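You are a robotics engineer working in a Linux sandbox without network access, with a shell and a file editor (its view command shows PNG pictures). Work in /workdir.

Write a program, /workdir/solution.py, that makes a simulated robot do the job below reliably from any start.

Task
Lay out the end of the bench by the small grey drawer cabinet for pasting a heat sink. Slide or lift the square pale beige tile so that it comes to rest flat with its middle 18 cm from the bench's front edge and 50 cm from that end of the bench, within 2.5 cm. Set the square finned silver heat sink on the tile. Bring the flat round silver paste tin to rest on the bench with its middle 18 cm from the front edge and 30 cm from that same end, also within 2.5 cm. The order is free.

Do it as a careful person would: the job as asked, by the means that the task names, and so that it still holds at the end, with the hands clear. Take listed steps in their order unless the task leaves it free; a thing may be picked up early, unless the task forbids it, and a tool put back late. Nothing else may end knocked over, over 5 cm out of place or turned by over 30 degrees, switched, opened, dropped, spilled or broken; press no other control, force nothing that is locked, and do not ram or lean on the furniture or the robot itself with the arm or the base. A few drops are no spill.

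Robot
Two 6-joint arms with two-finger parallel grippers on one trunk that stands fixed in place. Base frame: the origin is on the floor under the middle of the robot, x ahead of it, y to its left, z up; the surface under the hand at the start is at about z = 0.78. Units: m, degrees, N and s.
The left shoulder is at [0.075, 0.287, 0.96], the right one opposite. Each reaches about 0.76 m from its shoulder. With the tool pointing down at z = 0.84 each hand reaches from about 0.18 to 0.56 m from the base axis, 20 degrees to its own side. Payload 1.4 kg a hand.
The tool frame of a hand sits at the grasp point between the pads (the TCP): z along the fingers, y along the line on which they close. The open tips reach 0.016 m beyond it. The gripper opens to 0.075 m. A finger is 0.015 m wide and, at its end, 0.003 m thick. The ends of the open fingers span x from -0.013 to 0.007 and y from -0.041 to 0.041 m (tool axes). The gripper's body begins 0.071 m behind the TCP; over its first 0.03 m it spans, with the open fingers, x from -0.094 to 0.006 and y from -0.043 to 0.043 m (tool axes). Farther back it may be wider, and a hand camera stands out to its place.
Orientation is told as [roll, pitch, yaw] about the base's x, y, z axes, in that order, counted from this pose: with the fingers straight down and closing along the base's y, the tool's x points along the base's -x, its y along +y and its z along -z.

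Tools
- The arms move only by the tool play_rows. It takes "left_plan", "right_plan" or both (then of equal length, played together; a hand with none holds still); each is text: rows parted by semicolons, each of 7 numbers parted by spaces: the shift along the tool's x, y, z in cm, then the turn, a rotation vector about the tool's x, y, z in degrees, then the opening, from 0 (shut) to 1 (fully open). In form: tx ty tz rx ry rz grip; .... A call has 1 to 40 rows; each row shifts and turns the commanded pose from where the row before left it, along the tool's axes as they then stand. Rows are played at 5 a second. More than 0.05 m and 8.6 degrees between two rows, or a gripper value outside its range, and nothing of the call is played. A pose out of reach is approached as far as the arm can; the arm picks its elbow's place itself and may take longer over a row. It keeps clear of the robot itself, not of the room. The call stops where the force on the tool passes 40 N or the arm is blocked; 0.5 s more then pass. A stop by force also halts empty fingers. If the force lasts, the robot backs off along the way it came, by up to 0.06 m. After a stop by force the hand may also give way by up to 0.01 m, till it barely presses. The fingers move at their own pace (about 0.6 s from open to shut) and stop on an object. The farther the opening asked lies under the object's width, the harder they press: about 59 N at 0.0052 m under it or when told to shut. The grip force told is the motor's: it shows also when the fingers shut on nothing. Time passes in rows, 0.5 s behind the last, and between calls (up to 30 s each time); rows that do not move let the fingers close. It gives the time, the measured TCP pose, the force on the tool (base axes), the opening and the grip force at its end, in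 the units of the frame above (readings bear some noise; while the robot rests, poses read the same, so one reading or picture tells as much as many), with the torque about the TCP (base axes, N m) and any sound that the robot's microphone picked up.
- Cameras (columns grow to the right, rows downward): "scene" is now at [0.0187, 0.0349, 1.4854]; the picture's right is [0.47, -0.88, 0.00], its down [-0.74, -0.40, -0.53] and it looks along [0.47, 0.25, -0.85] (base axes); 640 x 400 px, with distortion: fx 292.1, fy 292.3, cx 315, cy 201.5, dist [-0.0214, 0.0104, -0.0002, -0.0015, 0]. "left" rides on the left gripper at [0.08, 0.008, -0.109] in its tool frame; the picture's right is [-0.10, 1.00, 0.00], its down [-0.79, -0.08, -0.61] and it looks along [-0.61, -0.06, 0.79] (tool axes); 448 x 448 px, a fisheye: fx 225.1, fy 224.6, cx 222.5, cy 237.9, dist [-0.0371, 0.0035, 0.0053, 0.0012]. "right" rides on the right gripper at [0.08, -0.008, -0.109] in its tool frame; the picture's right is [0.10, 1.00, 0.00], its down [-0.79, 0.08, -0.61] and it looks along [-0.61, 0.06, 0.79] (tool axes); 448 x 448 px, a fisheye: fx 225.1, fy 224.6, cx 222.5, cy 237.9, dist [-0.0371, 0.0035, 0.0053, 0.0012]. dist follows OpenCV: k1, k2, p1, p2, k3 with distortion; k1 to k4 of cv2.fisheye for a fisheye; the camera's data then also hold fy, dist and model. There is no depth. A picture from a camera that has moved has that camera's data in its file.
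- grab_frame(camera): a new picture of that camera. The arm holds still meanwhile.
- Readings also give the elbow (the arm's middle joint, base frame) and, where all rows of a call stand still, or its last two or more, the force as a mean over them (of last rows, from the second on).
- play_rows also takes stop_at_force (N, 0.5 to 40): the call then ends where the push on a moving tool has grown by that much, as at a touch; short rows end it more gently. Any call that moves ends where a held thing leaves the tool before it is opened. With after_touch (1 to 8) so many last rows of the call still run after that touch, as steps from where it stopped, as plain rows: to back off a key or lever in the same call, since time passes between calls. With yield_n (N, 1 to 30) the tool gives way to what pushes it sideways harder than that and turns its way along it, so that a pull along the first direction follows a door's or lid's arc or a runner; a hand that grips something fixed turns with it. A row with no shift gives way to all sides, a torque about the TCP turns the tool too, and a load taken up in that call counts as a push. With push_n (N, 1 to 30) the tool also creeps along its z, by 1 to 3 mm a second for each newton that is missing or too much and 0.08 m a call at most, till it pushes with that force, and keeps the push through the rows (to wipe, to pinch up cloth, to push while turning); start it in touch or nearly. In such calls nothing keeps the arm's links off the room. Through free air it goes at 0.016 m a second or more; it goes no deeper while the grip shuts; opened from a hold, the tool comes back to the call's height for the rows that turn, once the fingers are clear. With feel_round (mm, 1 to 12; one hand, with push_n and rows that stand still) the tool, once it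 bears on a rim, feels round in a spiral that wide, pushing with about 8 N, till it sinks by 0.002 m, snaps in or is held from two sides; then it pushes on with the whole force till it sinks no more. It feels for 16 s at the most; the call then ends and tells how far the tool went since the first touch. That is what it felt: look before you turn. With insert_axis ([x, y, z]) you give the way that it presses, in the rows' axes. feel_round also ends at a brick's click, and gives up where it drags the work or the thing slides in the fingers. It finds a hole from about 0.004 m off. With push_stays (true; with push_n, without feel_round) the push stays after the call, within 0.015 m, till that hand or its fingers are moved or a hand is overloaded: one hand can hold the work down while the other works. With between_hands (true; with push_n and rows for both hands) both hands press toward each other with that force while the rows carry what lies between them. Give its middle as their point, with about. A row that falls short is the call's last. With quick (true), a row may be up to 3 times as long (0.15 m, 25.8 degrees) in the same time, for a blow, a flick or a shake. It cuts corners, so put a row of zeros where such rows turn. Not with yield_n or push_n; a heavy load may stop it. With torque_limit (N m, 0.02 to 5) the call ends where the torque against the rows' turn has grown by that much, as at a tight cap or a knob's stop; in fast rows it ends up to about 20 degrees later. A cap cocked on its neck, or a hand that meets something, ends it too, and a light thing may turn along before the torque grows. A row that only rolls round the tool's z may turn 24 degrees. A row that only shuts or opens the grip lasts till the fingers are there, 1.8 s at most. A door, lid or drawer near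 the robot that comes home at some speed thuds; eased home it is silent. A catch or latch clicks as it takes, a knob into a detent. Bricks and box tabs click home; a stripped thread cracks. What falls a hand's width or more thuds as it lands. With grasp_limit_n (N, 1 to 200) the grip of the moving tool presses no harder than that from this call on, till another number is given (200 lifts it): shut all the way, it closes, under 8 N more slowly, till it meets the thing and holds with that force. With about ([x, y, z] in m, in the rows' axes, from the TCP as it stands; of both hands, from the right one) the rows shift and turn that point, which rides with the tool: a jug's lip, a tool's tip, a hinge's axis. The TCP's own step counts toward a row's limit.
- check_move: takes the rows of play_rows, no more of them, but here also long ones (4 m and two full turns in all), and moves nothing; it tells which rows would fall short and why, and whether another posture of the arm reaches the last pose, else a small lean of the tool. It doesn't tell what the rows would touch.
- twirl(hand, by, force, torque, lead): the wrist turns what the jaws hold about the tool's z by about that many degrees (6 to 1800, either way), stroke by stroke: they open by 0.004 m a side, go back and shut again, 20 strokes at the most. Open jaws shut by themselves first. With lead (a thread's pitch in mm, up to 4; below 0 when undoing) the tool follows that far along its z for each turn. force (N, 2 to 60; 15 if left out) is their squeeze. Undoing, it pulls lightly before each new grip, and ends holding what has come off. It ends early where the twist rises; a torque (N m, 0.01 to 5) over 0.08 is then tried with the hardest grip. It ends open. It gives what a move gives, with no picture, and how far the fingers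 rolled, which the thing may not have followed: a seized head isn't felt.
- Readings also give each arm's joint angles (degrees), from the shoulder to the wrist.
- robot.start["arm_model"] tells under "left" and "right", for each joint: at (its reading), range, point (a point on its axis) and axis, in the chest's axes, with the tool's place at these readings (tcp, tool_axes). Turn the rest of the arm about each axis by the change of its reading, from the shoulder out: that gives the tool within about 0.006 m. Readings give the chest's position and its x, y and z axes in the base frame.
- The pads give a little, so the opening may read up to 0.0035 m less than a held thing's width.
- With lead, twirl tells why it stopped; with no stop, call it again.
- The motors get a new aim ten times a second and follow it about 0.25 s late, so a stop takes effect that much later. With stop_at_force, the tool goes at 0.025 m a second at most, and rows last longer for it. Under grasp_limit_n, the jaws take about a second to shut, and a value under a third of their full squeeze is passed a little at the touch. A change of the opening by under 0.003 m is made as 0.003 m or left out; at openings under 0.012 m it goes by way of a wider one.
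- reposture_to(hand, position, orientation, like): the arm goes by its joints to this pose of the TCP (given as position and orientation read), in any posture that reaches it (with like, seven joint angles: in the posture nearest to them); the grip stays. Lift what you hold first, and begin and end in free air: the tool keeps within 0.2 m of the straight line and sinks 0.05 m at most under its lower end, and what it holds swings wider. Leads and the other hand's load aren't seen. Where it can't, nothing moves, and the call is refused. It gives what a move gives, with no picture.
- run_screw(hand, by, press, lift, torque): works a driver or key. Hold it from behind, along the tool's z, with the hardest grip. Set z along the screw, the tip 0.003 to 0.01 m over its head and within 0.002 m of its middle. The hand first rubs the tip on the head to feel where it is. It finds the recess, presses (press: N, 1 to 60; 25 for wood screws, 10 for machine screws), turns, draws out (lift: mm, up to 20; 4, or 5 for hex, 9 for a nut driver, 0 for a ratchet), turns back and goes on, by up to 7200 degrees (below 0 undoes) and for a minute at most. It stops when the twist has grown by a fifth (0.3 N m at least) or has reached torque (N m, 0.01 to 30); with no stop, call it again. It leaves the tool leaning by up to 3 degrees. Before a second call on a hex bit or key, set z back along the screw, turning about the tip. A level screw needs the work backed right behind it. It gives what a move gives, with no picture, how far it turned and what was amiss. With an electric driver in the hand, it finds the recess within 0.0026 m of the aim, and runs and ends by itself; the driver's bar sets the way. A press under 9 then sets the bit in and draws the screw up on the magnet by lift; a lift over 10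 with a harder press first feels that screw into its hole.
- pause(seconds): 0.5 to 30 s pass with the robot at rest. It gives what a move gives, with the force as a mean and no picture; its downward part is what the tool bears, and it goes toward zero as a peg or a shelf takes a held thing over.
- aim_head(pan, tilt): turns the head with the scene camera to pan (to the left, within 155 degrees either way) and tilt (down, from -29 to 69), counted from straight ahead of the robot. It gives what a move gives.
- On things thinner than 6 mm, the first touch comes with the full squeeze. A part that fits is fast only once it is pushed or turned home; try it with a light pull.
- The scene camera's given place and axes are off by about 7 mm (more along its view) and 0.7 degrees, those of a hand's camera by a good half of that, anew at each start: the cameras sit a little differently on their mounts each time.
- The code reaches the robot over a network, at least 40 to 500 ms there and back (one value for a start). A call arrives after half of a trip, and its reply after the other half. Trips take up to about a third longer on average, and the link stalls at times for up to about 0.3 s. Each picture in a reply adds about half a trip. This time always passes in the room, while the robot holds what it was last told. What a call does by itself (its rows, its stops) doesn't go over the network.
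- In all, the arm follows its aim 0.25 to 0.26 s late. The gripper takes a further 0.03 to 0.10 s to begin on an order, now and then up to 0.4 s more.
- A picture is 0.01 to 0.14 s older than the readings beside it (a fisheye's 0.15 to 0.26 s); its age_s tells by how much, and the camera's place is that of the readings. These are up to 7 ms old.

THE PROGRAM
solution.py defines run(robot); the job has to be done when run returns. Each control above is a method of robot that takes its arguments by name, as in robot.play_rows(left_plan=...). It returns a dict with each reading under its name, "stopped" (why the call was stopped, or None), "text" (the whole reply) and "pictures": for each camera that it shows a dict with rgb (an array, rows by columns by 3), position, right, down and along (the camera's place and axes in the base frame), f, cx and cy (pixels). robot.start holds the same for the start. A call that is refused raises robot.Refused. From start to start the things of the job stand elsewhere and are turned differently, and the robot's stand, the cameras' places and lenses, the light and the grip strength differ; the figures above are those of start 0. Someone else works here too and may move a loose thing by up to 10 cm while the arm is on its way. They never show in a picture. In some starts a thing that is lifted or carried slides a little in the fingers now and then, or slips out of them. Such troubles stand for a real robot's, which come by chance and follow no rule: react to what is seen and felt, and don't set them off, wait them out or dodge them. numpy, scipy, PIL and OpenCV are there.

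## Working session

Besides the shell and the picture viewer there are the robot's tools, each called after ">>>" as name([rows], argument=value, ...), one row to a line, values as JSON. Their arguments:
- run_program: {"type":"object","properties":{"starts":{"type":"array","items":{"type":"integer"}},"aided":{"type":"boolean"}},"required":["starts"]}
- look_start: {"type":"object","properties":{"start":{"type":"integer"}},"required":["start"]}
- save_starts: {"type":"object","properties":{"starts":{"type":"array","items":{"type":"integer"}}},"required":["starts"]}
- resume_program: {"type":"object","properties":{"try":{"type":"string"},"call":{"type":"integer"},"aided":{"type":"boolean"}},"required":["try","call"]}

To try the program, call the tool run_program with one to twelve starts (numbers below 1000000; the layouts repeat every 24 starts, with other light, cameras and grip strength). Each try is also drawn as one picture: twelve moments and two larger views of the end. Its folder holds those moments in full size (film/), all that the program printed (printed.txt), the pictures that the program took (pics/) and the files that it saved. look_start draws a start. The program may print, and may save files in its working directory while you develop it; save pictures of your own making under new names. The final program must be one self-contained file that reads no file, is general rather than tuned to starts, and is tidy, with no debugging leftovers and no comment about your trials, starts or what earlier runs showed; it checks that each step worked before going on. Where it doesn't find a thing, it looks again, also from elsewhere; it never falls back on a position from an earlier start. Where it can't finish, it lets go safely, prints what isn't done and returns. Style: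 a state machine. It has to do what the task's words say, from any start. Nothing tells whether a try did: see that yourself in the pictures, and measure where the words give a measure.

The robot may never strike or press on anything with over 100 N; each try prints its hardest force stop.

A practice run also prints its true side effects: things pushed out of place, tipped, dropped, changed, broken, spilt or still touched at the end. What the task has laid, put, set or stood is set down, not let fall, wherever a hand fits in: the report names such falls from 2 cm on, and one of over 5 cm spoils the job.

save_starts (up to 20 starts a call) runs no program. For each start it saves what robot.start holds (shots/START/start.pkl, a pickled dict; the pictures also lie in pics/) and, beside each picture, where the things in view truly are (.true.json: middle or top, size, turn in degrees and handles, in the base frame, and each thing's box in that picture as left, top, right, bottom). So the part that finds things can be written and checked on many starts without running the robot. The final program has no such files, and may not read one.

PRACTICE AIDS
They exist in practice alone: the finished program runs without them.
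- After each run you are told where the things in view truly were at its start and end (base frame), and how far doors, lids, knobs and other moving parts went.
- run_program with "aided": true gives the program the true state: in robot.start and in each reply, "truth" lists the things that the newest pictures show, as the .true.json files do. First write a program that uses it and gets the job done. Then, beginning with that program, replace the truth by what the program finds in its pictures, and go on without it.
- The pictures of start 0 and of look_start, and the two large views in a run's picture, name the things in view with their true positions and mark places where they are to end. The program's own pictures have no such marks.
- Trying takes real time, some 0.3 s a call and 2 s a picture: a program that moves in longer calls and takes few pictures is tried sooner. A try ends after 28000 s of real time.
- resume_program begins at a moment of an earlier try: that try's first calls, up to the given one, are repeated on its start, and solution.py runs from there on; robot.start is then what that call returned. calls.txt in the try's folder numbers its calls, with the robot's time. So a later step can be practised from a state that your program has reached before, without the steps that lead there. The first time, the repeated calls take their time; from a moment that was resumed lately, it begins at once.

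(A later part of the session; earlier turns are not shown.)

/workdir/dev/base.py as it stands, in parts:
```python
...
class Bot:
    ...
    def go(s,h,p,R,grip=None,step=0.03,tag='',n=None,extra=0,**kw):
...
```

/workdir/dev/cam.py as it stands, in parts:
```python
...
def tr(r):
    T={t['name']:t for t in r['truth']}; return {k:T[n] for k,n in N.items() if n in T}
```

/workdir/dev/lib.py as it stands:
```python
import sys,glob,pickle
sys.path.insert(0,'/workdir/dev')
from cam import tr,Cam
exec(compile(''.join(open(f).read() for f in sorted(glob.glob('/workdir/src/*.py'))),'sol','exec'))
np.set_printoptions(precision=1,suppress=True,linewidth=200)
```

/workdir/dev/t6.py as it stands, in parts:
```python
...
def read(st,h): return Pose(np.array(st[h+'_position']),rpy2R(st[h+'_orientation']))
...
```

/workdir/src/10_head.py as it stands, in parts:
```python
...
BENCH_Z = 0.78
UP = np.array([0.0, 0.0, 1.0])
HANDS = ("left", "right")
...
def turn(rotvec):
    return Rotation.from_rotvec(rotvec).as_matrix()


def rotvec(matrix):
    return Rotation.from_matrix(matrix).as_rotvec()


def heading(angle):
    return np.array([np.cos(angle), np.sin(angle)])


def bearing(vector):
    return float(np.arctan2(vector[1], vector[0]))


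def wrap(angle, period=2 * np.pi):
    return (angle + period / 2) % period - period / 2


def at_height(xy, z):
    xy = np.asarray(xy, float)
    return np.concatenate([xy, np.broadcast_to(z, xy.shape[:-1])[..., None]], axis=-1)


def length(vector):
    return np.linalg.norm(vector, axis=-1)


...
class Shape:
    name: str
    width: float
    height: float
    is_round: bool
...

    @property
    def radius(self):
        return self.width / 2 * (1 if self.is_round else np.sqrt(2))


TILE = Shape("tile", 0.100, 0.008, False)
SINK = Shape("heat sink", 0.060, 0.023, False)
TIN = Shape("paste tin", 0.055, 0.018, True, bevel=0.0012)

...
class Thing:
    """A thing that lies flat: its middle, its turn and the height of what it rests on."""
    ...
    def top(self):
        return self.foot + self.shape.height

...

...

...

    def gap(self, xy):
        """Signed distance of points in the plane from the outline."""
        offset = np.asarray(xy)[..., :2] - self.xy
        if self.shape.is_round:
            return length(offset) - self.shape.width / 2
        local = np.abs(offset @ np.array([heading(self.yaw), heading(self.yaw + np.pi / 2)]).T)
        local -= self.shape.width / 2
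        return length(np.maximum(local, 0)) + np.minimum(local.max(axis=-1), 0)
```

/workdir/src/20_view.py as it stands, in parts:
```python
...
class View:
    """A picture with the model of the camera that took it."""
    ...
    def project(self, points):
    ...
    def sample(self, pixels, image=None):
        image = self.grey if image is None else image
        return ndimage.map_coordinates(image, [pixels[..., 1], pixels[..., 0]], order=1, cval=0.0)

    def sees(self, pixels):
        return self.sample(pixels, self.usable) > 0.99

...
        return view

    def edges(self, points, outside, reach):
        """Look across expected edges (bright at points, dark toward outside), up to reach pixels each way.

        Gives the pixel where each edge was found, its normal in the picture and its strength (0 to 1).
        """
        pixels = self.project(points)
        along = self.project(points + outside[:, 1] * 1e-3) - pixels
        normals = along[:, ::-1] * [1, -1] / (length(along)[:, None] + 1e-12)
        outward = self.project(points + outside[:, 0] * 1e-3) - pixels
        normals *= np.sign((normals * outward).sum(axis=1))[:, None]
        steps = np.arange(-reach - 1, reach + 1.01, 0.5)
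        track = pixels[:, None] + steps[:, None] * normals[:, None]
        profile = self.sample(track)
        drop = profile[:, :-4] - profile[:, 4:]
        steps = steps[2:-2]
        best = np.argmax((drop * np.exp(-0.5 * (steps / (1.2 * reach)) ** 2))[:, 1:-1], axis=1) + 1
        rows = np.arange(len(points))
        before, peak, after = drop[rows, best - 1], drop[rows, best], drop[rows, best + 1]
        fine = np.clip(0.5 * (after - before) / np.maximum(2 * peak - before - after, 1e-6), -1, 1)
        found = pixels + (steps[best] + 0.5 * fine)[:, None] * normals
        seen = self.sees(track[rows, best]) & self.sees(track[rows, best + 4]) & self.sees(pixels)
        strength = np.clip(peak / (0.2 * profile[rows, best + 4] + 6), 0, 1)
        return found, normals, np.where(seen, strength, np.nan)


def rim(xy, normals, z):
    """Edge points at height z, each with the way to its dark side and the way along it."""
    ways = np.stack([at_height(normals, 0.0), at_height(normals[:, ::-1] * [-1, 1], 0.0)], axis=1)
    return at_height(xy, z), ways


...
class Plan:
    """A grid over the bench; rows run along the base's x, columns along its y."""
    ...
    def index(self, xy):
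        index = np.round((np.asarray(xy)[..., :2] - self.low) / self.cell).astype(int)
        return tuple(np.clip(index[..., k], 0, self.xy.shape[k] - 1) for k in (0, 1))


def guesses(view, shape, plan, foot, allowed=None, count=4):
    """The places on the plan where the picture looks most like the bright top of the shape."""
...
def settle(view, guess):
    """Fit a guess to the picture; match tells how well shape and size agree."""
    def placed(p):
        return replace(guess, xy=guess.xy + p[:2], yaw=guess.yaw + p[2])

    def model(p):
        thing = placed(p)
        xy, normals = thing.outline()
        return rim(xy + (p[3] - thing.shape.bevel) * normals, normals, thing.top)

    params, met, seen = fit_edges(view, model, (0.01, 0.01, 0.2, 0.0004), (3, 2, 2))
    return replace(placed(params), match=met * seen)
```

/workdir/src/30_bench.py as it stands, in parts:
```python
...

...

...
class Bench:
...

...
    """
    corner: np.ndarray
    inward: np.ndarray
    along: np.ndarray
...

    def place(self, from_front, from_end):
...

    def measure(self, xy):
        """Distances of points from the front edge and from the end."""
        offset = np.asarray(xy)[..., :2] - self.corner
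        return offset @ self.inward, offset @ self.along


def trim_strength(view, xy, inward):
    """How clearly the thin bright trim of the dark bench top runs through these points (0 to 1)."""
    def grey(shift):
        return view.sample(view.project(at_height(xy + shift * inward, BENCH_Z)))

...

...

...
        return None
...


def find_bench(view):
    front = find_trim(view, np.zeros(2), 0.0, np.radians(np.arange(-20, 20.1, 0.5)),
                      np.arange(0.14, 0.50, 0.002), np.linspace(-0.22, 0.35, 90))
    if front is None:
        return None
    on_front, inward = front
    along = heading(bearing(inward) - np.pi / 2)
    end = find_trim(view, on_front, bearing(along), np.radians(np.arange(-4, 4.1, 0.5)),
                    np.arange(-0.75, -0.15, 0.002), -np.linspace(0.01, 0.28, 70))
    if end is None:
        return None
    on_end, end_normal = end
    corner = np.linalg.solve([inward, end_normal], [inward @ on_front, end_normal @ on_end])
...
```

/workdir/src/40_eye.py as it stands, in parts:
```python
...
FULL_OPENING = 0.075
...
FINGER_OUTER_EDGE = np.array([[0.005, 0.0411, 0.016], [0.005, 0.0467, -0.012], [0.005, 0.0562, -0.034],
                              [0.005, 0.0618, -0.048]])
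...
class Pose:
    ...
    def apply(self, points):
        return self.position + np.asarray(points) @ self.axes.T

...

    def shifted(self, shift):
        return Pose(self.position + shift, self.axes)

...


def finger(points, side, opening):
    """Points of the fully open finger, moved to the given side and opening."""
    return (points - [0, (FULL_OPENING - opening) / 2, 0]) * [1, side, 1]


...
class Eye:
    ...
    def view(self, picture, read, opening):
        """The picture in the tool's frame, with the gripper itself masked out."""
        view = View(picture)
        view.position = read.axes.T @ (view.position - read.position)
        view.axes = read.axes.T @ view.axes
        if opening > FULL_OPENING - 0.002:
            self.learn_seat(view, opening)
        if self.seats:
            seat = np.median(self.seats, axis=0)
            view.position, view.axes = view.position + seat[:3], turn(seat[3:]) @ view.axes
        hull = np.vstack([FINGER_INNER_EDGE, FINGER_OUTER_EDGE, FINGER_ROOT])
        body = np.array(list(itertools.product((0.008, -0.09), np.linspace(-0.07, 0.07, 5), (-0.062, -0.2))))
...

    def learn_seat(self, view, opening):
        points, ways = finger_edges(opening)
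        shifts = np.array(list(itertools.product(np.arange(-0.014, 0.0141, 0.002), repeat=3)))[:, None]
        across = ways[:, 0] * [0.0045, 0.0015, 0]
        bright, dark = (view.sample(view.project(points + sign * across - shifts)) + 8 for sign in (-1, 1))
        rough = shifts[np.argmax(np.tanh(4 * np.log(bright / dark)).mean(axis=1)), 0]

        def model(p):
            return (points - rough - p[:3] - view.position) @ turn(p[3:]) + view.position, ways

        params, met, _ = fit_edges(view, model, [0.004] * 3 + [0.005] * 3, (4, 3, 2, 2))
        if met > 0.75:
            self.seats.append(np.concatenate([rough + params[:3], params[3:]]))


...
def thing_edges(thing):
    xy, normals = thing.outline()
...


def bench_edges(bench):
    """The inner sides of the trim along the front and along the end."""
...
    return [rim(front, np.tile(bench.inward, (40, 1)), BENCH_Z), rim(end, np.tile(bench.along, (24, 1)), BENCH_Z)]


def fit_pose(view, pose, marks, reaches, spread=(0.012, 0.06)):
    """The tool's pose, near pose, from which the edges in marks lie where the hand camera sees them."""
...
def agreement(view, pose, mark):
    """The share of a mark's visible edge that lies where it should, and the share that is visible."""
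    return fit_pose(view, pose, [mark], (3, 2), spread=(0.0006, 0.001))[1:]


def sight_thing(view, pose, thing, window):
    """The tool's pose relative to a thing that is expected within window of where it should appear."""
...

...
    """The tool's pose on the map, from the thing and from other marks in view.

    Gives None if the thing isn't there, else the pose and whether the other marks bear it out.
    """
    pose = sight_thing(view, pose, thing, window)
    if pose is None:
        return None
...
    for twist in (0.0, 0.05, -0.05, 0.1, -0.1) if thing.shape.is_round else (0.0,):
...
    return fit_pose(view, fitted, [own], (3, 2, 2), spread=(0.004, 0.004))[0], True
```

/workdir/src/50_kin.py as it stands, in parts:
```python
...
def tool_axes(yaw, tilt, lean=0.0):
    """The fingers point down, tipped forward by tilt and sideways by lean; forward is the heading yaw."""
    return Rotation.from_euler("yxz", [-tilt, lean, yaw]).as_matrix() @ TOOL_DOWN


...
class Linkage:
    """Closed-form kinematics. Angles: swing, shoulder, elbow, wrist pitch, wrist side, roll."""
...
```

```bash
cd /workdir; python3 - <<'E'
import re
p='src/10_head.py'; s=open(p).read()
s=s.replace("""    is_round: bool

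""","""    is_round: bool
    bevel: float = 0.0

""").replace('0.055, 0.018, True)','0.055, 0.018, True, bevel=0.0012)')
s=s.replace('''    def gap(self, xy):''','''    def corners(self):
        """Points in the plane whose hull is the footprint."""
        count = 12 if self.shape.is_round else 4
        return self.xy + self.shape.radius * heading(self.yaw + (np.arange(count) + 0.5) * 2 * np.pi / count).T

    def block(self):
        """Points whose hull is the whole thing."""
        return np.vstack([at_height(self.corners(), z) for z in (self.foot, self.top)])

    def gap(self, xy):''')
open(p,'w').write(s)
p='src/20_view.py'; s=open(p).read()
s=s.replace('''    def edges(self, points''','''    def without(self, *hulls, margin=2):
        """The same view, with the hulls of these sets of points masked out."""
        hidden = np.zeros(self.grey.shape, np.uint8)
        for hull in hulls:
            cv2.fillConvexPoly(hidden, cv2.convexHull(np.round(self.project(hull)).astype(np.int32)), 1)
        view = copy.copy(self)
        view.usable = self.usable * ~ndimage.binary_dilation(hidden, iterations=margin)
        return view

    def edges(self, points''')
s=s.replace("return rim(xy + p[3] * normals,","return rim(xy + (p[3] - thing.shape.bevel) * normals,")
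s=s.replace("Fit a guess to the head camera's picture;","Fit a guess to the picture;")
open(p,'w').write(s)
p='src/40_eye.py'; s=open(p).read()
a=s.index("        hidden = np.zeros(view.grey"); b=s.index("    def learn_seat")
s=s[:a]+'''        rows, columns = np.indices(view.grey.shape)
        view.usable *= np.hypot(columns - view.centre[0], rows - view.centre[1]) < view.focal[0]
        return view.without(finger(hull, 1, opening), finger(hull, -1, opening), body)

'''+s[b:]
s=s.replace('''    return rim(*thing.outline(), thing.top)''','''    xy, normals = thing.outline()
    return rim(xy - thing.shape.bevel * normals, normals, thing.top)''')
s=s.replace('''    inset = TRIM_WIDTH / 2
    front = bench.place(np.full(40, inset), np.linspace(0.02, 0.7, 40))
    end = bench.place(np.linspace(0.02, 0.28, 24), np.full(24, inset))''','''    front = bench.place(np.full(40, TRIM_WIDTH), np.linspace(0.02, 0.7, 40))
    end = bench.place(np.linspace(0.02, bench.cabinet[0] - 0.03, 24), np.full(24, TRIM_WIDTH))''')
s=s.replace('''    def shifted(self, shift):
        return Pose(self.position + shift, self.axes)
''','''    def local(self, points):
        return (np.asarray(points) - self.position) @ self.axes

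    def shifted(self, shift):
        return Pose(self.position + shift, self.axes)

    def spun(self, angle, pivot):
        """This pose, turned about the vertical through a point."""
        spin = turn(UP * angle)
        return Pose(pivot + spin @ (self.position - pivot), spin @ self.axes)
''')
a=s.index("def sight(view")
s=s[:a]+'''def sight(view, pose, thing, marks, window):
    """The tool's pose on the map, from the thing and from other marks in view.

    Gives None if the thing isn't there, else the pose and whether the other marks bear it out.
    """
    pose = sight_thing(view, pose, thing, window)
    if pose is None:
        return None
    own, best = thing_edges(thing), None
    for twist in (0.0, 0.05, -0.05, 0.1, -0.1) if thing.shape.is_round else (0.0,):
        start = pose.spun(twist, at_height(thing.xy, thing.top))
        fitted = fit_pose(view, start, [own, own, *marks], (8, 6, 4, 3, 2))[0]
        met, seen = np.array([agreement(view, fitted, mark) for mark in marks]).T
        if best is None or met @ seen > best[0] @ best[1]:
            best = (met, seen, fitted)
    met, seen, fitted = best
    if met @ seen < 0.4 * seen.sum() or np.any((seen > 0.8) & (met < 0.3)):
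        return pose, seen.sum() < 0.5
    return fit_pose(view, fitted, [own], (3, 2, 2), spread=(0.004, 0.004))[0], True
'''
open(p,'w').write(s)
p='src/30_bench.py'; s=open(p).read()
s=s.replace("TRIM_WIDTH = 0.004","TRIM_WIDTH = 0.0036")
s=s.replace('''    """The front corner of the bench at the cabinet's end, and the ways into and along the bench from there."""''','''    """The bench's front corner at the cabinet's end, and the ways into and along the bench from there.

    cabinet holds how far the cabinet's near side is from the front edge, and its drawer face from the end.
    """''')
s=s.replace("cabinet: tuple = (np.inf, 0.0)","cabinet: tuple = None")
s=s.replace("return (self.corner + np.multiply.outer(from_front, self.inward) + np.multiply.outer(from_end, self.along))","return self.corner + np.multiply.outer(from_front, self.inward) + np.multiply.outer(from_end, self.along)")
s=s.replace('''def find_bench(view):''','''def find_cabinet(view, bench):
    """The cabinet stands where the end's trim stops and a lighter wall rises from the bench top."""
    def shade(from_front, from_end, z):
        from_front, from_end, z = np.broadcast_arrays(from_front, from_end, z)
        return np.log(view.sample(view.project(at_height(bench.place(from_front, from_end), z))) + 10)

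    depths = np.arange(0.16, 0.48, 0.002)
    across = np.linspace(0.015, 0.13, 24)
    rise = shade(depths[:, None] + 0.005, across, BENCH_Z) - shade(depths[:, None] - 0.005, across, BENCH_Z)
    trim = trim_strength(view, bench.place(depths, np.full_like(depths, TRIM_WIDTH / 2)), bench.along)
    trim_stops = np.convolve(np.pad(trim, 15, mode="edge"), np.sign(np.arange(-15, 16)) / 15, mode="valid")
    score = np.tanh(rise / 0.15).mean(axis=1) + trim_stops
    if score.max() < 0.6:
        return None
    depth = depths[np.argmax(score)]
    widths = np.arange(0.08, 0.30, 0.002)
    heights = BENCH_Z + np.linspace(0.03, 0.22, 40)
    step = shade(depth, widths[:, None] + 0.002, heights) - shade(depth, widths[:, None] - 0.002, heights)
    edge = np.tanh(np.abs(step) / 0.12).mean(axis=1)
    return depth, widths[np.argmax(edge > 0.7 * edge.max())] + 0.004


def find_bench(view):''')
s=s.replace('''    return Bench(corner, inward, along)''','''    bench = Bench(corner - (inward + along) * TRIM_WIDTH / 2, inward, along)
    bench.cabinet = find_cabinet(view, bench)
    return bench if bench.cabinet else None''')
open(p,'w').write(s)
E
cat > src/45_world.py <<'E'


# ---------------------------------------------------------------- what stands on the bench

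GOOD_MATCH = 0.72
CLUTTER_HEIGHT = 0.05
PULL_SET_BACK, PULL_DEPTH, PULL_LOWEST = 0.02, 0.018, 0.03


def prism_gap(flat_gap, height_gap):
    return np.where((flat_gap > 0) & (height_gap > 0), np.hypot(flat_gap, height_gap), np.maximum(flat_gap, height_gap))


def find_thing(view, shape, bench, foot=BENCH_Z, away_from=()):
    plan = Plan(bench.place(0.0, 0.85) - 0.12, bench.place(0.45, 0.0) + 0.1, 0.002)
    from_front, from_end = bench.measure(plan.xy)
    allowed = (from_front > -0.02) & (from_front < 0.45) & (from_end > -0.01)
    for other in away_from:
        allowed &= other.gap(plan.xy) > 0
    found = [settle(view, guess) for guess in guesses(view, shape, plan, foot, allowed)]
    return max((thing for thing in found if thing.match > GOOD_MATCH), key=lambda thing: thing.match, default=None)


def find_things(view, bench):
    things = {}
    for shape in (TILE, SINK, TIN):
        thing = find_thing(view, shape, bench)
        tile = things.get(TILE)
        if thing and tile and tile.gap(thing.xy) < 0:
            thing = settle(view, replace(thing, foot=tile.top))
        if thing:
            things[shape] = thing
    return things


class Clutter:
    """Everything else that lies on the dark bench top, as a map of the distance from it."""

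    def __init__(self, view, bench, things):
        self.plan = Plan(bench.place(0.0, 0.9) - 0.12, bench.place(0.55, 0.0) + 0.1, 0.004)
        pixels = view.project(at_height(self.plan.xy, BENCH_Z))
        colour = np.stack([view.sample(pixels, cv2.blur(view.rgb[..., k], (2, 2))) for k in range(3)], axis=-1)
        colour = np.log(colour + 20)
        from_front, from_end = bench.measure(self.plan.xy)
        depth, width = bench.cabinet
        open_top = (from_front > 0.015) & (from_end > 0.015) & ((from_front < depth - 0.01) | (from_end > width + 0.04))
        open_top &= view.without(*(thing.block() for thing in things.values()), margin=4).sees(pixels)
        colour -= np.median(colour[open_top], axis=0)
        odd = open_top & ((colour.mean(axis=-1) > 0.55) | (np.ptp(colour, axis=-1) > 0.35))
        odd = ndimage.binary_opening(odd, np.ones((2, 2)))
        self.distance = ndimage.distance_transform_edt(~odd) * self.plan.cell

    def gap(self, xy):
        return self.distance[self.plan.index(xy)] - self.plan.cell


@dataclass
class World:
    bench: Bench
    things: dict
    clutter: Clutter

    def moved(self, thing):
        return replace(self, things={**self.things, thing.shape: thing})

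    def riders(self, shape):
        """The things that rest on this one."""
        below = self.things[shape]
        return [other for other, thing in self.things.items() if other != shape and thing.foot >= below.top - 1e-6
                and below.gap(thing.xy) < 0]

    def cabinet_gap(self, points):
        from_front, from_end = self.bench.measure(points)
        depth, width = self.bench.cabinet
        body = prism_gap(depth - from_front, from_end - width)
        pulls = prism_gap(depth + PULL_SET_BACK - from_front, from_end - width - PULL_DEPTH)
        return np.minimum(body, prism_gap(pulls, BENCH_Z + PULL_LOWEST - points[..., 2]))

    def gap(self, points, but=()):
        """The distance of points from the cabinet, the clutter and the things."""
        gaps = [self.cabinet_gap(points), prism_gap(self.clutter.gap(points), points[..., 2] - BENCH_Z - CLUTTER_HEIGHT)]
        gaps += [prism_gap(thing.gap(points), points[..., 2] - thing.top)
                 for shape, thing in self.things.items() if shape not in but]
        return np.min(gaps, axis=0)

    def marks(self, but=()):
        """The edges by which a hand camera can tell where it is."""
        lying = [thing for shape, thing in self.things.items() if shape not in but and thing.foot == BENCH_Z]
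        return [thing_edges(thing) for thing in lying] + bench_edges(self.bench)
E
cat > src/60_plan.py <<'E'


# ---------------------------------------------------------------- planning

FINGERTIP = np.array([0.006, 0.0, 0.016])
GRIP_HEIGHT = 0.004
PUSH_HEIGHT = 0.0025
CARRY_HEIGHT = 0.013
MIN_CLEARANCE = 0.006
MIN_SPARE = 0.015


def gripper_balls(opening):
    """The gripper as balls (x, y, z, radius) in the tool's frame: the fingers, and all that is behind them."""
    fingers = []
    for z in (0.016, 0.006, -0.004, -0.016, -0.03, -0.048, -0.064):
        outer = np.interp(z, *FINGER_OUTER_EDGE[::-1, [2, 1]].T) - (FULL_OPENING - opening) / 2
        far = np.interp(z, [-0.064, -0.03, 0.0, 0.016], [-0.056, -0.038, -0.02, -0.012])
        fingers += [(x, side * y, z, 0.0) for side in (1, -1)
                    for x, y in ((0.006, outer), (0.006, opening / 2), ((far + 0.006) / 2, outer), (far, opening / 2))]
    body = [(x, y, z, 0.01) for x in (-0.084, -0.004) for y in np.linspace(-0.033, 0.033, 7) for z in (-0.081, -0.091)]
    body += [(x, y, -0.081, 0.01) for x in (-0.064, -0.044, -0.024) for y in (-0.033, 0.033)]
    body += [(-0.044, 0, -0.13, 0.035), (-0.075, 0, -0.17, 0.04), (-0.044, 0, -0.24, 0.055), (0.08, 0, -0.109, 0.024)]
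    return np.array(fingers), np.array(body)


def tool_points(poses, points):
    return np.array([pose.apply(points) for pose in poses])


def clearance(world, poses, opening, handled=()):
    """The gripper's least distance from anything at each pose; the fingers may touch the handled things."""
    fingers, body = gripper_balls(opening)
    finger_points, body_points = tool_points(poses, fingers[:, :3]), tool_points(poses, body[:, :3])
    body_gap = np.minimum(world.gap(body_points), body_points[..., 2] - BENCH_Z) - body[:, 3]
    return np.minimum(world.gap(finger_points, handled).min(axis=1), body_gap.min(axis=1))


def tip_pose(xy, z, axes, opening=0.0):
    """The pose with the middle between the fingertips over xy and the lower tip at height z."""
    droop = abs(axes[2, 1]) * (opening / 2 + 0.003)
    return Pose(at_height(xy, z + droop) - axes @ FINGERTIP, axes)


def between(start, end, step, angle_step=0.1):
    """Poses along the straight line from start (left out) to end."""
    spin = rotvec(end.axes @ start.axes.T)
    count = int(np.ceil(max(length(end.position - start.position) / step, length(spin) / angle_step, 1)))
    return [Pose(start.position + share * (end.position - start.position), turn(share * spin) @ start.axes)
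            for share in np.arange(1, count + 1) / count]


def forward(pose):
    """The level direction in which the hand camera looks."""
    return heading(bearing(pose.axes[:, 1]) - np.pi / 2)


def approach_to(world, link, contact, thing, opening):
    """Where to look from afar and where to hover before the fingers go down to contact; None if there is no room."""
    rise = thing.top + 0.012 - contact.apply(FINGERTIP)[2]
    hover = contact.shifted(UP * max(rise, 0.02))
    options = []
    for back, aside, up in itertools.product((0.05, 0.08), (0.0, 0.04, -0.04), (0.035, 0.055)):
        shift = at_height(-back * forward(contact) + aside * contact.axes[:2, 1], up)
        far = hover.shifted(shift)
        way = between(hover, far, 0.015)
        gaps = clearance(world, way, opening)
        if min(link.spare(far), link.spare(hover)) > MIN_SPARE / 2 and gaps.min() > MIN_CLEARANCE:
            options.append((min(gaps[-1], 0.045) - 0.05 * length(shift), far))
    return (max(options, key=lambda option: option[0])[1], hover) if options else None


@dataclass
class Push:
    hand: str
    thing: Thing
    goal: np.ndarray
    opening: float
    contact: Pose
    far: Pose = None
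    hover: Pose = None


@dataclass
class Carry:
    hand: str
    thing: Thing
    goal: Thing
    contact: Pose
    far: Pose
    hover: Pose
    route: list
    opening: float = FULL_OPENING


def push_start(thing, way, axes, opening):
    """The pose with both fingertips just behind the thing, straddling the line along which it is to go."""
    ends = np.array([[x, side * (opening / 2 + 0.001), z] for side in (1, -1)
                     for x, z in ((0.006, 0.016), (-0.012, 0.016), (0.006, 0.016 - thing.shape.height))])
    pose = tip_pose(thing.xy, BENCH_Z + PUSH_HEIGHT, axes, opening)
    backs = np.arange(0.0, 0.12, 0.001)
    gaps = thing.gap(pose.apply(ends)[None, :, :2] - backs[:, None, None] * way).min(axis=1)
    return pose.shifted(at_height(-way * backs[np.flatnonzero(gaps < 0.007)[-1] + 1], 0.0))


def push_length(world, link, push, way, most):
    """How far this push can go, and the least clearance and spare reach on the way."""
    thing, moving = push.thing, [push.thing.shape, *world.riders(push.thing.shape)]
    steps = np.linspace(0, most, int(most / 0.015) + 2)
    poses = [push.contact.shifted(at_height(way * step, 0.0)) for step in steps]
    spare = np.array([link.spare(pose.shifted(at_height(way * 0.012, 0.0))) for pose in poses])
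    others = replace(world, things={shape: other for shape, other in world.things.items() if shape not in moving})
    gaps = clearance(others, poses, push.opening)
    gaps[0] = min(gaps[0], clearance(world, poses[:1], push.opening, [thing.shape])[0])
    outline = np.vstack([thing.outline(24)[0], thing.corners()])
    room = others.gap(at_height(outline + steps[:, None, None] * way, BENCH_Z)).min(axis=1)
    edge_room = np.minimum(*world.bench.measure(thing.xy + steps[:, None] * way))
    free = ((spare > MIN_SPARE) & (gaps > MIN_CLEARANCE) & (room > min(0.01, room[0] - 0.001))
            & (edge_room > min(thing.shape.width / 2, edge_room[0] - 0.001)))
    count = len(free) if free.all() else int(np.argmin(free))
    return (steps[count - 1], gaps[:count].min(), spare[:count].min()) if count else (0.0, 0.0, 0.0)


def plan_push(world, links, shape, goal, most=0.5):
    """The best straight two-finger push that takes a thing toward goal."""
    thing = world.things[shape]
    distance = length(goal - thing.xy)
    opening = FULL_OPENING if shape == TILE else 0.5 * shape.width
    leans = (0,) if shape == TILE else (0, 8, -8, 16, -16)
    options = []
    for veer in np.radians([0, 20, -20, 40, -40, 60, -60]):
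        course = bearing(goal - thing.xy) + veer
        way, wanted = heading(course), min(distance * np.cos(veer), most)
        for hand, pulls, tilt, lean in itertools.product(HANDS, (True, False), (0, 8, 16, 24, 32, 40), leans):
            axes = tool_axes(course + np.pi * pulls, np.radians(tilt), np.radians(lean))
            push = Push(hand, thing, goal, opening, push_start(thing, way, axes, opening))
            if links[hand].spare(push.contact) < MIN_SPARE or (tilt > 24 and not pulls):
                continue
            travel, gap, spare = push_length(world, links[hand], push, way, wanted)
            push.goal = thing.xy + way * travel
            gain = (distance - length(goal - push.goal)) / min(distance, most)
            if gain > 0.1:
                comfort = 15 * min(gap, 0.02) + 4 * min(spare, 0.04) - 0.004 * abs(tilt - 8) - 0.008 * abs(lean)
                options.append((gain + comfort + 0.2 * pulls, push))
    for _, push in sorted(options, key=lambda option: -option[0]):
        approach = approach_to(world, links[push.hand], push.contact, thing, opening)
        if approach:
            push.far, push.hover = approach
            return push
    return None


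def grasps(world, link, thing):
    """Ways to take hold of a thing, best first, each with its worth."""
    if thing.shape.is_round:
        options = [(yaw, 0.0, 0.005) for yaw in np.radians(np.arange(-120, 121, 10))]
    else:
        options = [(thing.yaw + quarter * np.pi / 2, skew, short) for quarter in range(4)
                   for skew in np.radians([0, 6, -6, 12, -12]) for short in (0.005, 0.012, 0.018)]
    found = []
    for (yaw, skew, short), tilt in itertools.product(options, (10, 20, 30, 35, 40, 44)):
        axes = tool_axes(yaw + skew, np.radians(tilt))
        pose = tip_pose(thing.xy - short * heading(yaw), thing.foot + GRIP_HEIGHT, axes)
        spare = link.spare(pose)
        if spare > MIN_SPARE:
            gap = clearance(world, [pose, pose.shifted(UP * 0.02)], FULL_OPENING,
                            [thing.shape] + [TILE] * (thing.foot > BENCH_Z)).min()
            if gap > MIN_CLEARANCE:
                worth = 50 * min(gap, 0.02) + 8 * min(spare, 0.04) - 1.2 * abs(skew) - 12 * short - 0.002 * tilt
                found.append((worth, pose, skew))
    return sorted(found, key=lambda grasp: -grasp[0])


def carried(grasp, thing, goal):
    """The tool's pose when the thing, held as in grasp, stands at goal."""
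    pose = grasp.spun(goal.yaw - thing.yaw, at_height(thing.xy, 0.0))
    return pose.shifted(at_height(goal.xy - thing.xy, goal.foot - thing.foot))


def route_clearance(world, grasp, thing, stations):
    """The least clearance of the gripper and of the thing in it, carried through the stations."""
    poses = [carried(grasp, thing, station) for station in stations]
    poses = [pose for a, b in zip(poses, poses[1:]) for pose in between(a, b, 0.015, 0.2)]
    underside = grasp.local(at_height(np.vstack([thing.outline(16)[0], thing.corners()]), thing.foot))
    others = replace(world, things={shape: other for shape, other in world.things.items() if shape != thing.shape})
    gaps = np.minimum(clearance(others, poses, thing.shape.width), others.gap(tool_points(poses, underside)).min(axis=1))
    from_start = length(np.array([pose.position for pose in poses]) - poses[0].position)
    return (gaps + np.maximum(0.02 - from_start, 0.0)).min(), poses


def plan_route(world, link, grasp, thing, goal):
    """Stations from over the thing to over its goal: low, round the other things rather than over them."""
    way = (goal.xy - thing.xy) / max(length(goal.xy - thing.xy), 1e-6)
    detours = sorted(itertools.product((0.5, 0.25, 0.75, 0.0), np.arange(-5, 6) * 0.03), key=lambda d: abs(d[1]))
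    for extra in (0.0, 0.008, 0.02):
        first, last = (replace(end, foot=end.foot + CARRY_HEIGHT + extra) for end in (thing, goal))
        for share, aside in detours:
            xy = thing.xy + share * (goal.xy - thing.xy) + aside * np.array([-way[1], way[0]])
            via = replace(first, xy=xy, yaw=thing.yaw + share * (goal.yaw - thing.yaw))
            stations = [first, via, last]
            if goal.foot > BENCH_Z and length(goal.xy - xy) > 0.135:
                near = goal.xy + 0.13 * (xy - goal.xy) / length(goal.xy - xy)
                stations.insert(2, replace(last, xy=near))
            if min(world.bench.measure(xy)) < min(0.06, *world.bench.measure(thing.xy)) - 0.001:
                continue
            gap, poses = route_clearance(world, grasp, thing, stations)
            if gap > 0.011 and min(link.spare(pose) for pose in poses) > MIN_SPARE:
                return stations
    return None


def landings(world, link, grasp, thing, xy, foot):
    """The turns in which a held thing can be set down at xy, best first, each with its worth."""
    found = []
    for spin in np.radians(np.arange(-120, 121, 6)):
        goal = replace(thing, xy=xy, foot=foot, yaw=thing.yaw + spin)
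        pose = carried(grasp, thing, goal)
        spare = min(link.spare(pose), link.spare(pose.shifted(UP * 0.04)))
        if spare > MIN_SPARE + 0.01:
            gap = clearance(world.moved(goal), [pose], FULL_OPENING, [thing.shape] + [TILE] * (foot > BENCH_Z))[0]
            askew = abs(wrap(goal.yaw - world.things[TILE].yaw, np.pi / 2)) if foot > BENCH_Z else 0.0
            if gap > MIN_CLEARANCE:
                found.append((20 * min(gap, 0.02) + 8 * min(spare, 0.05) - 0.05 * abs(spin) - 0.3 * askew, goal))
    return sorted(found, key=lambda landing: -landing[0])


def plan_carry(world, links, shape, xy, foot=BENCH_Z, hands=HANDS, least_worth=-np.inf):
    """The best way to pick a thing up and set it down at xy with one hand."""
    thing = world.things[shape]
    options = []
    for hand in hands:
        tilts = set()
        for worth, grasp, skew in grasps(world, links[hand], thing):
            tilt = round(grasp.axes[2, 2], 2)
            if worth > least_worth and tilt not in tilts:
                tilts.add(tilt)
                squared = replace(thing, yaw=thing.yaw + skew)
                options += [(worth + extra, hand, grasp, squared, goal)
                            for extra, goal in landings(world, links[hand], grasp, squared, xy, foot)[:6:3]]
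    for _, hand, grasp, squared, goal in sorted(options, key=lambda option: -option[0])[:8]:
        approach = approach_to(world, links[hand], grasp, thing, FULL_OPENING)
        route = approach and plan_route(world, links[hand], grasp, squared, goal)
        if route:
            return Carry(hand, thing, goal, grasp, *approach, route)
    return None


def free_spots(world, shape, keep_clear=()):
    """Places with room to set a thing down and take it again, those straight ahead of the robot first."""
    grid = world.bench.place(*np.meshgrid(np.arange(0.08, 0.25, 0.03), np.arange(0.08, 0.6, 0.03))).reshape(-1, 2)
    room = world.gap(at_height(grid, BENCH_Z), [shape])
    for xy, radius in keep_clear:
        room = np.minimum(room, length(grid - xy) - radius)
    grid = grid[(room > shape.radius + 0.035) & (length(grid - world.things[shape].xy) > 0.05)]
    return grid[np.argsort(length(grid - [0.42, 0.0]))]


def plan_delivery(world, links, shape, xy, foot):
    """Carry a thing to xy; where no one hand reaches both places, carry it to where the other can take over."""
    carry = plan_carry(world, links, shape, xy, foot)
    if carry:
        return carry
    for spot in free_spots(world, shape)[:12:2]:
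        carry = plan_carry(world, links, shape, spot)
        if carry and plan_carry(world.moved(carry.goal), links, shape, xy, foot):
            return carry
    return None
E
cat > dev/t8.py <<'E'
from lib import *
import time,json
np.set_printoptions(precision=3)
for s in range(24,32):
    st,log=pickle.load(open(f'/workdir/runs/007_start{s}/log.pkl','rb'))
    print(s,[np.array(find_bench(View(r['pictures']['scene'])).cabinet) for t,r in log if t=='scene'])
v=View([r for t,r in log if t=='scene'][0]['pictures']['scene']); b0=find_bench(v); th=find_things(v,b0); cl=Clutter(v,b0,th)
cv2.imwrite('/workdir/v/a.png',cv2.resize(np.clip(cl.distance*4000,0,255).astype(np.uint8)[::-1,::-1],None,fx=2,fy=2))
pickle.dump((b0.corner,cl.plan.low,cl.distance),open('/workdir/dev/clutter.pkl','wb'))
E
cat > dev/worlds.py <<'E'
from lib import *
import json
def truth_world(s):
    T={}
    for c in ['scene','left','right']:
        for t in json.load(open(f'/workdir/shots/{s}/pics/000_{c}.true.json'))['things']: T[t['name']]=t
    T=tr({'truth':list(T.values())}); st=pickle.load(open(f'/workdir/shots/{s}/start.pkl','rb'))
    fx=T['bench']['centre'][0]-0.644; ey=T['bench']['centre'][1]+1.37
    bench=Bench(np.array([fx,ey]),np.array([1.,0]),np.array([0,-1.]),(0.313,0.165))
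    c0,low,dist=pickle.load(open('/workdir/dev/clutter.pkl','rb'))
    cl=Clutter.__new__(Clutter); lo=low-c0+bench.corner; cl.plan=Plan(lo,lo+(np.array(dist.shape)-0.5)*0.004,0.004); cl.distance=dist
    th={sh:Thing(sh,np.array(T[n]['centre'][:2]),np.radians(T[n]['yaw'])) for n,sh in (('tile',TILE),('sink',SINK),('tin',TIN))}
    return World(bench,th,cl),{h:Linkage(st,h) for h in HANDS}
def ang(p):
    e=Rotation.from_matrix(p.axes@TOOL_DOWN).as_euler('yxz',degrees=True); return 'yaw %.0f tilt %.0f lean %.0f'%(e[2],-e[0],e[1])
def desc(w,L,j):
    if j is None: return 'NONE'
    g=j.goal if isinstance(j,Push) else j.goal.xy
    return f"{type(j).__name__} {j.thing.shape.name} {j.hand} {ang(j.contact)} clr {clearance(w,[j.contact],j.opening,[j.thing.shape])[0]*1e3:.0f} sp {L[j.hand].spare(j.contact)*1e3:.0f} ->{np.round(w.bench.measure(g),2).tolist()}"+('' if isinstance(j,Push) else f" h{(j.route[0].foot-j.thing.foot)*1e3:.0f}")
E
cat > dev/t9.py <<'E'
from worlds import *
import time
for s in range(24):
    w,L=truth_world(s); t0=time.time()
    p=plan_push(w,L,TILE,w.bench.place(0.18,0.5)); o=desc(w,L,p)
    w=w.moved(replace(w.things[TILE],xy=w.bench.place(0.18,0.5)))
    a=plan_delivery(w,L,SINK,w.things[TILE].xy,w.things[TILE].top)
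    b=plan_delivery(w,L,TIN,w.bench.place(0.18,0.3),BENCH_Z)
    print(s,o,'|',desc(w,L,a),'|',desc(w,L,b),'%.0fs'%(time.time()-t0))
E
cd dev; python3 t8.py; python3 t9.py
```

```text
24 [array([0.314, 0.164]), array([0.314, 0.166]), array([0.314, 0.164]), array([0.312, 0.164]), array([0.314, 0.164])]
25 [array([0.31 , 0.164]), array([0.312, 0.164]), array([0.312, 0.162]), array([0.312, 0.164]), array([0.31 , 0.164])]
26 [array([0.316, 0.168]), array([0.318, 0.168]), array([0.32 , 0.168]), array([0.316, 0.166]), array([0.318, 0.168])]
27 [array([0.316, 0.166]), array([0.318, 0.166]), array([0.314, 0.168]), array([0.316, 0.166]), array([0.316, 0.168])]
28 [array([0.31 , 0.166]), array([0.308, 0.166]), array([0.328, 0.158]), array([0.328, 0.16 ]), array([0.31 , 0.166])]
29 [array([0.318, 0.164]), array([0.318, 0.164]), array([0.316, 0.166]), array([0.316, 0.164]), array([0.318, 0.166])]
30 [array([0.32 , 0.162]), array([0.322, 0.164]), array([0.32 , 0.162]), array([0.32 , 0.162]), array([0.324, 0.162])]
31 [array([0.314, 0.168]), array([0.318, 0.166]), array([0.316, 0.168]), array([0.316, 0.166]), array([0.316, 0.166])]
0 Push tile right yaw 84 tilt 32 lean 0 clr 39 sp 42 ->[0.18, 0.5] | Carry heat sink left yaw -62 tilt 44 lean 0 clr 19 sp 103 ->[0.18, 0.5] h13 | NONE 0s
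1 Push tile right yaw 113 tilt 8 lean 0 clr 53 sp 80 ->[0.18, 0.5] | Carry heat sink right yaw 32 tilt 30 lean 0 clr 41 sp 49 ->[0.18, 0.5] h13 | Carry paste tin left yaw -110 tilt 10 lean 0 clr 20 sp 42 ->[0.18, 0.3] h13 1s
2 Push tile right yaw 109 tilt 16 lean 0 clr 70 sp 28 ->[0.18, 0.5] | Carry heat sink left yaw -26 tilt 40 lean 0 clr 28 sp 132 ->[0.18, 0.5] h13 | Carry paste tin left yaw -50 tilt 30 lean 0 clr 22 sp 57 ->[0.18, 0.3] h13 0s
3 Push tile right yaw 113 tilt 8 lean 0 clr 78 sp 33 ->[0.18, 0.5] | Carry heat sink left yaw -25 tilt 35 lean -0 clr 40 sp 88 ->[0.18, 0.5] h13 | Carry paste tin left yaw -110 tilt 10 lean 0 clr 41 sp 54 ->[0.18, 0.3] h13 1s
4 Push tile right yaw 86 tilt 16 lean 0 clr 54 sp 26 ->[0.18, 0.5] | Carry heat sink left yaw 1 tilt 40 lean 0 clr 28 sp 133 ->[0.18, 0.5] h13 | Carry paste tin left yaw -100 tilt 20 lean 0 clr 25 sp 47 ->[0.18, 0.3] h13 0s
5 Push tile right yaw 110 tilt 16 lean 0 clr 70 sp 40 ->[0.18, 0.5] | Carry heat sink left yaw 20 tilt 35 lean 0 clr 26 sp 115 ->[0.18, 0.5] h13 | Carry paste tin left yaw -100 tilt 10 lean 0 clr 25 sp 75 ->[0.18, 0.3] h13 1s
6 Push tile right yaw 131 tilt -0 lean 0 clr 81 sp 93 ->[0.18, 0.5] | Carry heat sink left yaw -8 tilt 40 lean 0 clr 28 sp 107 ->[0.18, 0.5] h13 | Carry paste tin left yaw -50 tilt 30 lean 0 clr 26 sp 62 ->[0.18, 0.3] h13 1s
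7 Push tile right yaw 93 tilt 24 lean 0 clr 52 sp 39 ->[0.18, 0.5] | Carry heat sink left yaw -25 tilt 44 lean 0 clr 19 sp 92 ->[0.18, 0.5] h13 | Carry paste tin left yaw -50 tilt 30 lean 0 clr 24 sp 76 ->[0.18, 0.3] h13 1s
8 Push tile right yaw 122 tilt 8 lean 0 clr 82 sp 60 ->[0.18, 0.5] | Carry heat sink left yaw 6 tilt 35 lean 0 clr 29 sp 103 ->[0.08, 0.32] h13 | Carry paste tin left yaw -40 tilt 35 lean 0 clr 40 sp 45 ->[0.18, 0.3] h13 1s
9 Push tile right yaw 120 tilt 8 lean 0 clr 82 sp 76 ->[0.18, 0.5] | Carry heat sink left yaw -35 tilt 44 lean 0 clr 19 sp 115 ->[0.18, 0.5] h13 | Carry paste tin left yaw 20 tilt 44 lean 0 clr 19 sp 56 ->[0.18, 0.3] h13 0s
10 Push tile right yaw 106 tilt 32 lean -0 clr 39 sp 40 ->[0.18, 0.5] | Carry heat sink left yaw -84 tilt 44 lean 0 clr 19 sp 69 ->[0.18, 0.5] h13 | Carry paste tin left yaw -70 tilt 30 lean 0 clr 38 sp 41 ->[0.18, 0.3] h13 1s
11 Push tile right yaw 103 tilt 8 lean 0 clr 82 sp 40 ->[0.18, 0.5] | Carry heat sink left yaw -20 tilt 40 lean 0 clr 28 sp 89 ->[0.18, 0.5] h13 | Carry paste tin left yaw -0 tilt 35 lean 0 clr 22 sp 141 ->[0.18, 0.3] h13 0s
12 Push tile right yaw 120 tilt 8 lean 0 clr 77 sp 88 ->[0.18, 0.5] | Carry heat sink right yaw 8 tilt 35 lean 0 clr 40 sp 48 ->[0.18, 0.5] h13 | Carry paste tin left yaw -90 tilt 20 lean 0 clr 44 sp 46 ->[0.18, 0.3] h13 1s
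13 Push tile right yaw 109 tilt 24 lean 0 clr 55 sp 44 ->[0.18, 0.5] | Carry heat sink left yaw -14 tilt 44 lean 0 clr 19 sp 98 ->[0.18, 0.5] h13 | Carry paste tin left yaw -100 tilt 30 lean -0 clr 21 sp 59 ->[0.18, 0.3] h13 1s
14 Push tile right yaw 110 tilt 16 lean 0 clr 70 sp 41 ->[0.18, 0.5] | Carry heat sink left yaw -86 tilt 40 lean 0 clr 28 sp 69 ->[0.18, 0.5] h13 | Carry paste tin left yaw -60 tilt 20 lean 0 clr 49 sp 44 ->[0.18, 0.3] h13 1s
15 Push tile right yaw 130 tilt 8 lean 0 clr 82 sp 76 ->[0.18, 0.5] | Carry heat sink left yaw 34 tilt 40 lean 0 clr 28 sp 121 ->[0.18, 0.5] h13 | Carry paste tin left yaw -110 tilt 20 lean 0 clr 49 sp 47 ->[0.18, 0.3] h13 1s
16 Push tile right yaw 102 tilt 8 lean -0 clr 82 sp 27 ->[0.18, 0.5] | Carry heat sink left yaw -12 tilt 44 lean 0 clr 19 sp 135 ->[0.18, 0.5] h13 | Carry paste tin right yaw 40 tilt 44 lean 0 clr 19 sp 41 ->[0.18, 0.3] h13 0s
17 Push tile right yaw 61 tilt 40 lean 0 clr 24 sp 33 ->[0.13, 0.47] | Carry heat sink left yaw 20 tilt 35 lean 0 clr 28 sp 101 ->[0.08, 0.32] h13 | Carry paste tin left yaw 20 tilt 40 lean 0 clr 22 sp 34 ->[0.18, 0.3] h13 1s
18 Push tile right yaw 127 tilt 8 lean 0 clr 82 sp 76 ->[0.18, 0.5] | Carry heat sink left yaw 22 tilt 44 lean 0 clr 19 sp 134 ->[0.18, 0.5] h13 | Carry paste tin left yaw -0 tilt 30 lean 0 clr 25 sp 112 ->[0.18, 0.3] h13 0s
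19 Push tile right yaw 105 tilt 24 lean 0 clr 55 sp 26 ->[0.18, 0.5] | Carry heat sink left yaw 6 tilt 44 lean 0 clr 19 sp 132 ->[0.18, 0.5] h13 | Carry paste tin left yaw -70 tilt 20 lean 0 clr 37 sp 45 ->[0.18, 0.3] h13 1s
20 Push tile right yaw 133 tilt 8 lean 0 clr 82 sp 81 ->[0.18, 0.5] | Carry heat sink left yaw -0 tilt 40 lean 0 clr 28 sp 106 ->[0.18, 0.5] h13 | Carry paste tin left yaw -60 tilt 30 lean 0 clr 22 sp 107 ->[0.18, 0.3] h13 1s
21 Push tile right yaw 91 tilt 32 lean 0 clr 38 sp 34 ->[0.18, 0.5] | Carry heat sink left yaw -85 tilt 44 lean 0 clr 19 sp 46 ->[0.18, 0.5] h13 | Carry paste tin left yaw 30 tilt 40 lean 0 clr 23 sp 58 ->[0.18, 0.3] h13 0s
22 Push tile right yaw 115 tilt 24 lean 0 clr 55 sp 43 ->[0.18, 0.5] | Carry heat sink left yaw -64 tilt 40 lean 0 clr 28 sp 100 ->[0.18, 0.5] h13 | Carry paste tin left yaw -110 tilt 20 lean 0 clr 40 sp 40 ->[0.18, 0.3] h13 1s
23 Push tile right yaw 102 tilt 24 lean 0 clr 55 sp 42 ->[0.18, 0.5] | Carry heat sink left yaw -0 tilt 44 lean 0 clr 19 sp 86 ->[0.18, 0.5] h13 | Carry paste tin left yaw 20 tilt 35 lean 0 clr 22 sp 59 ->[0.18, 0.3] h13 0s
```

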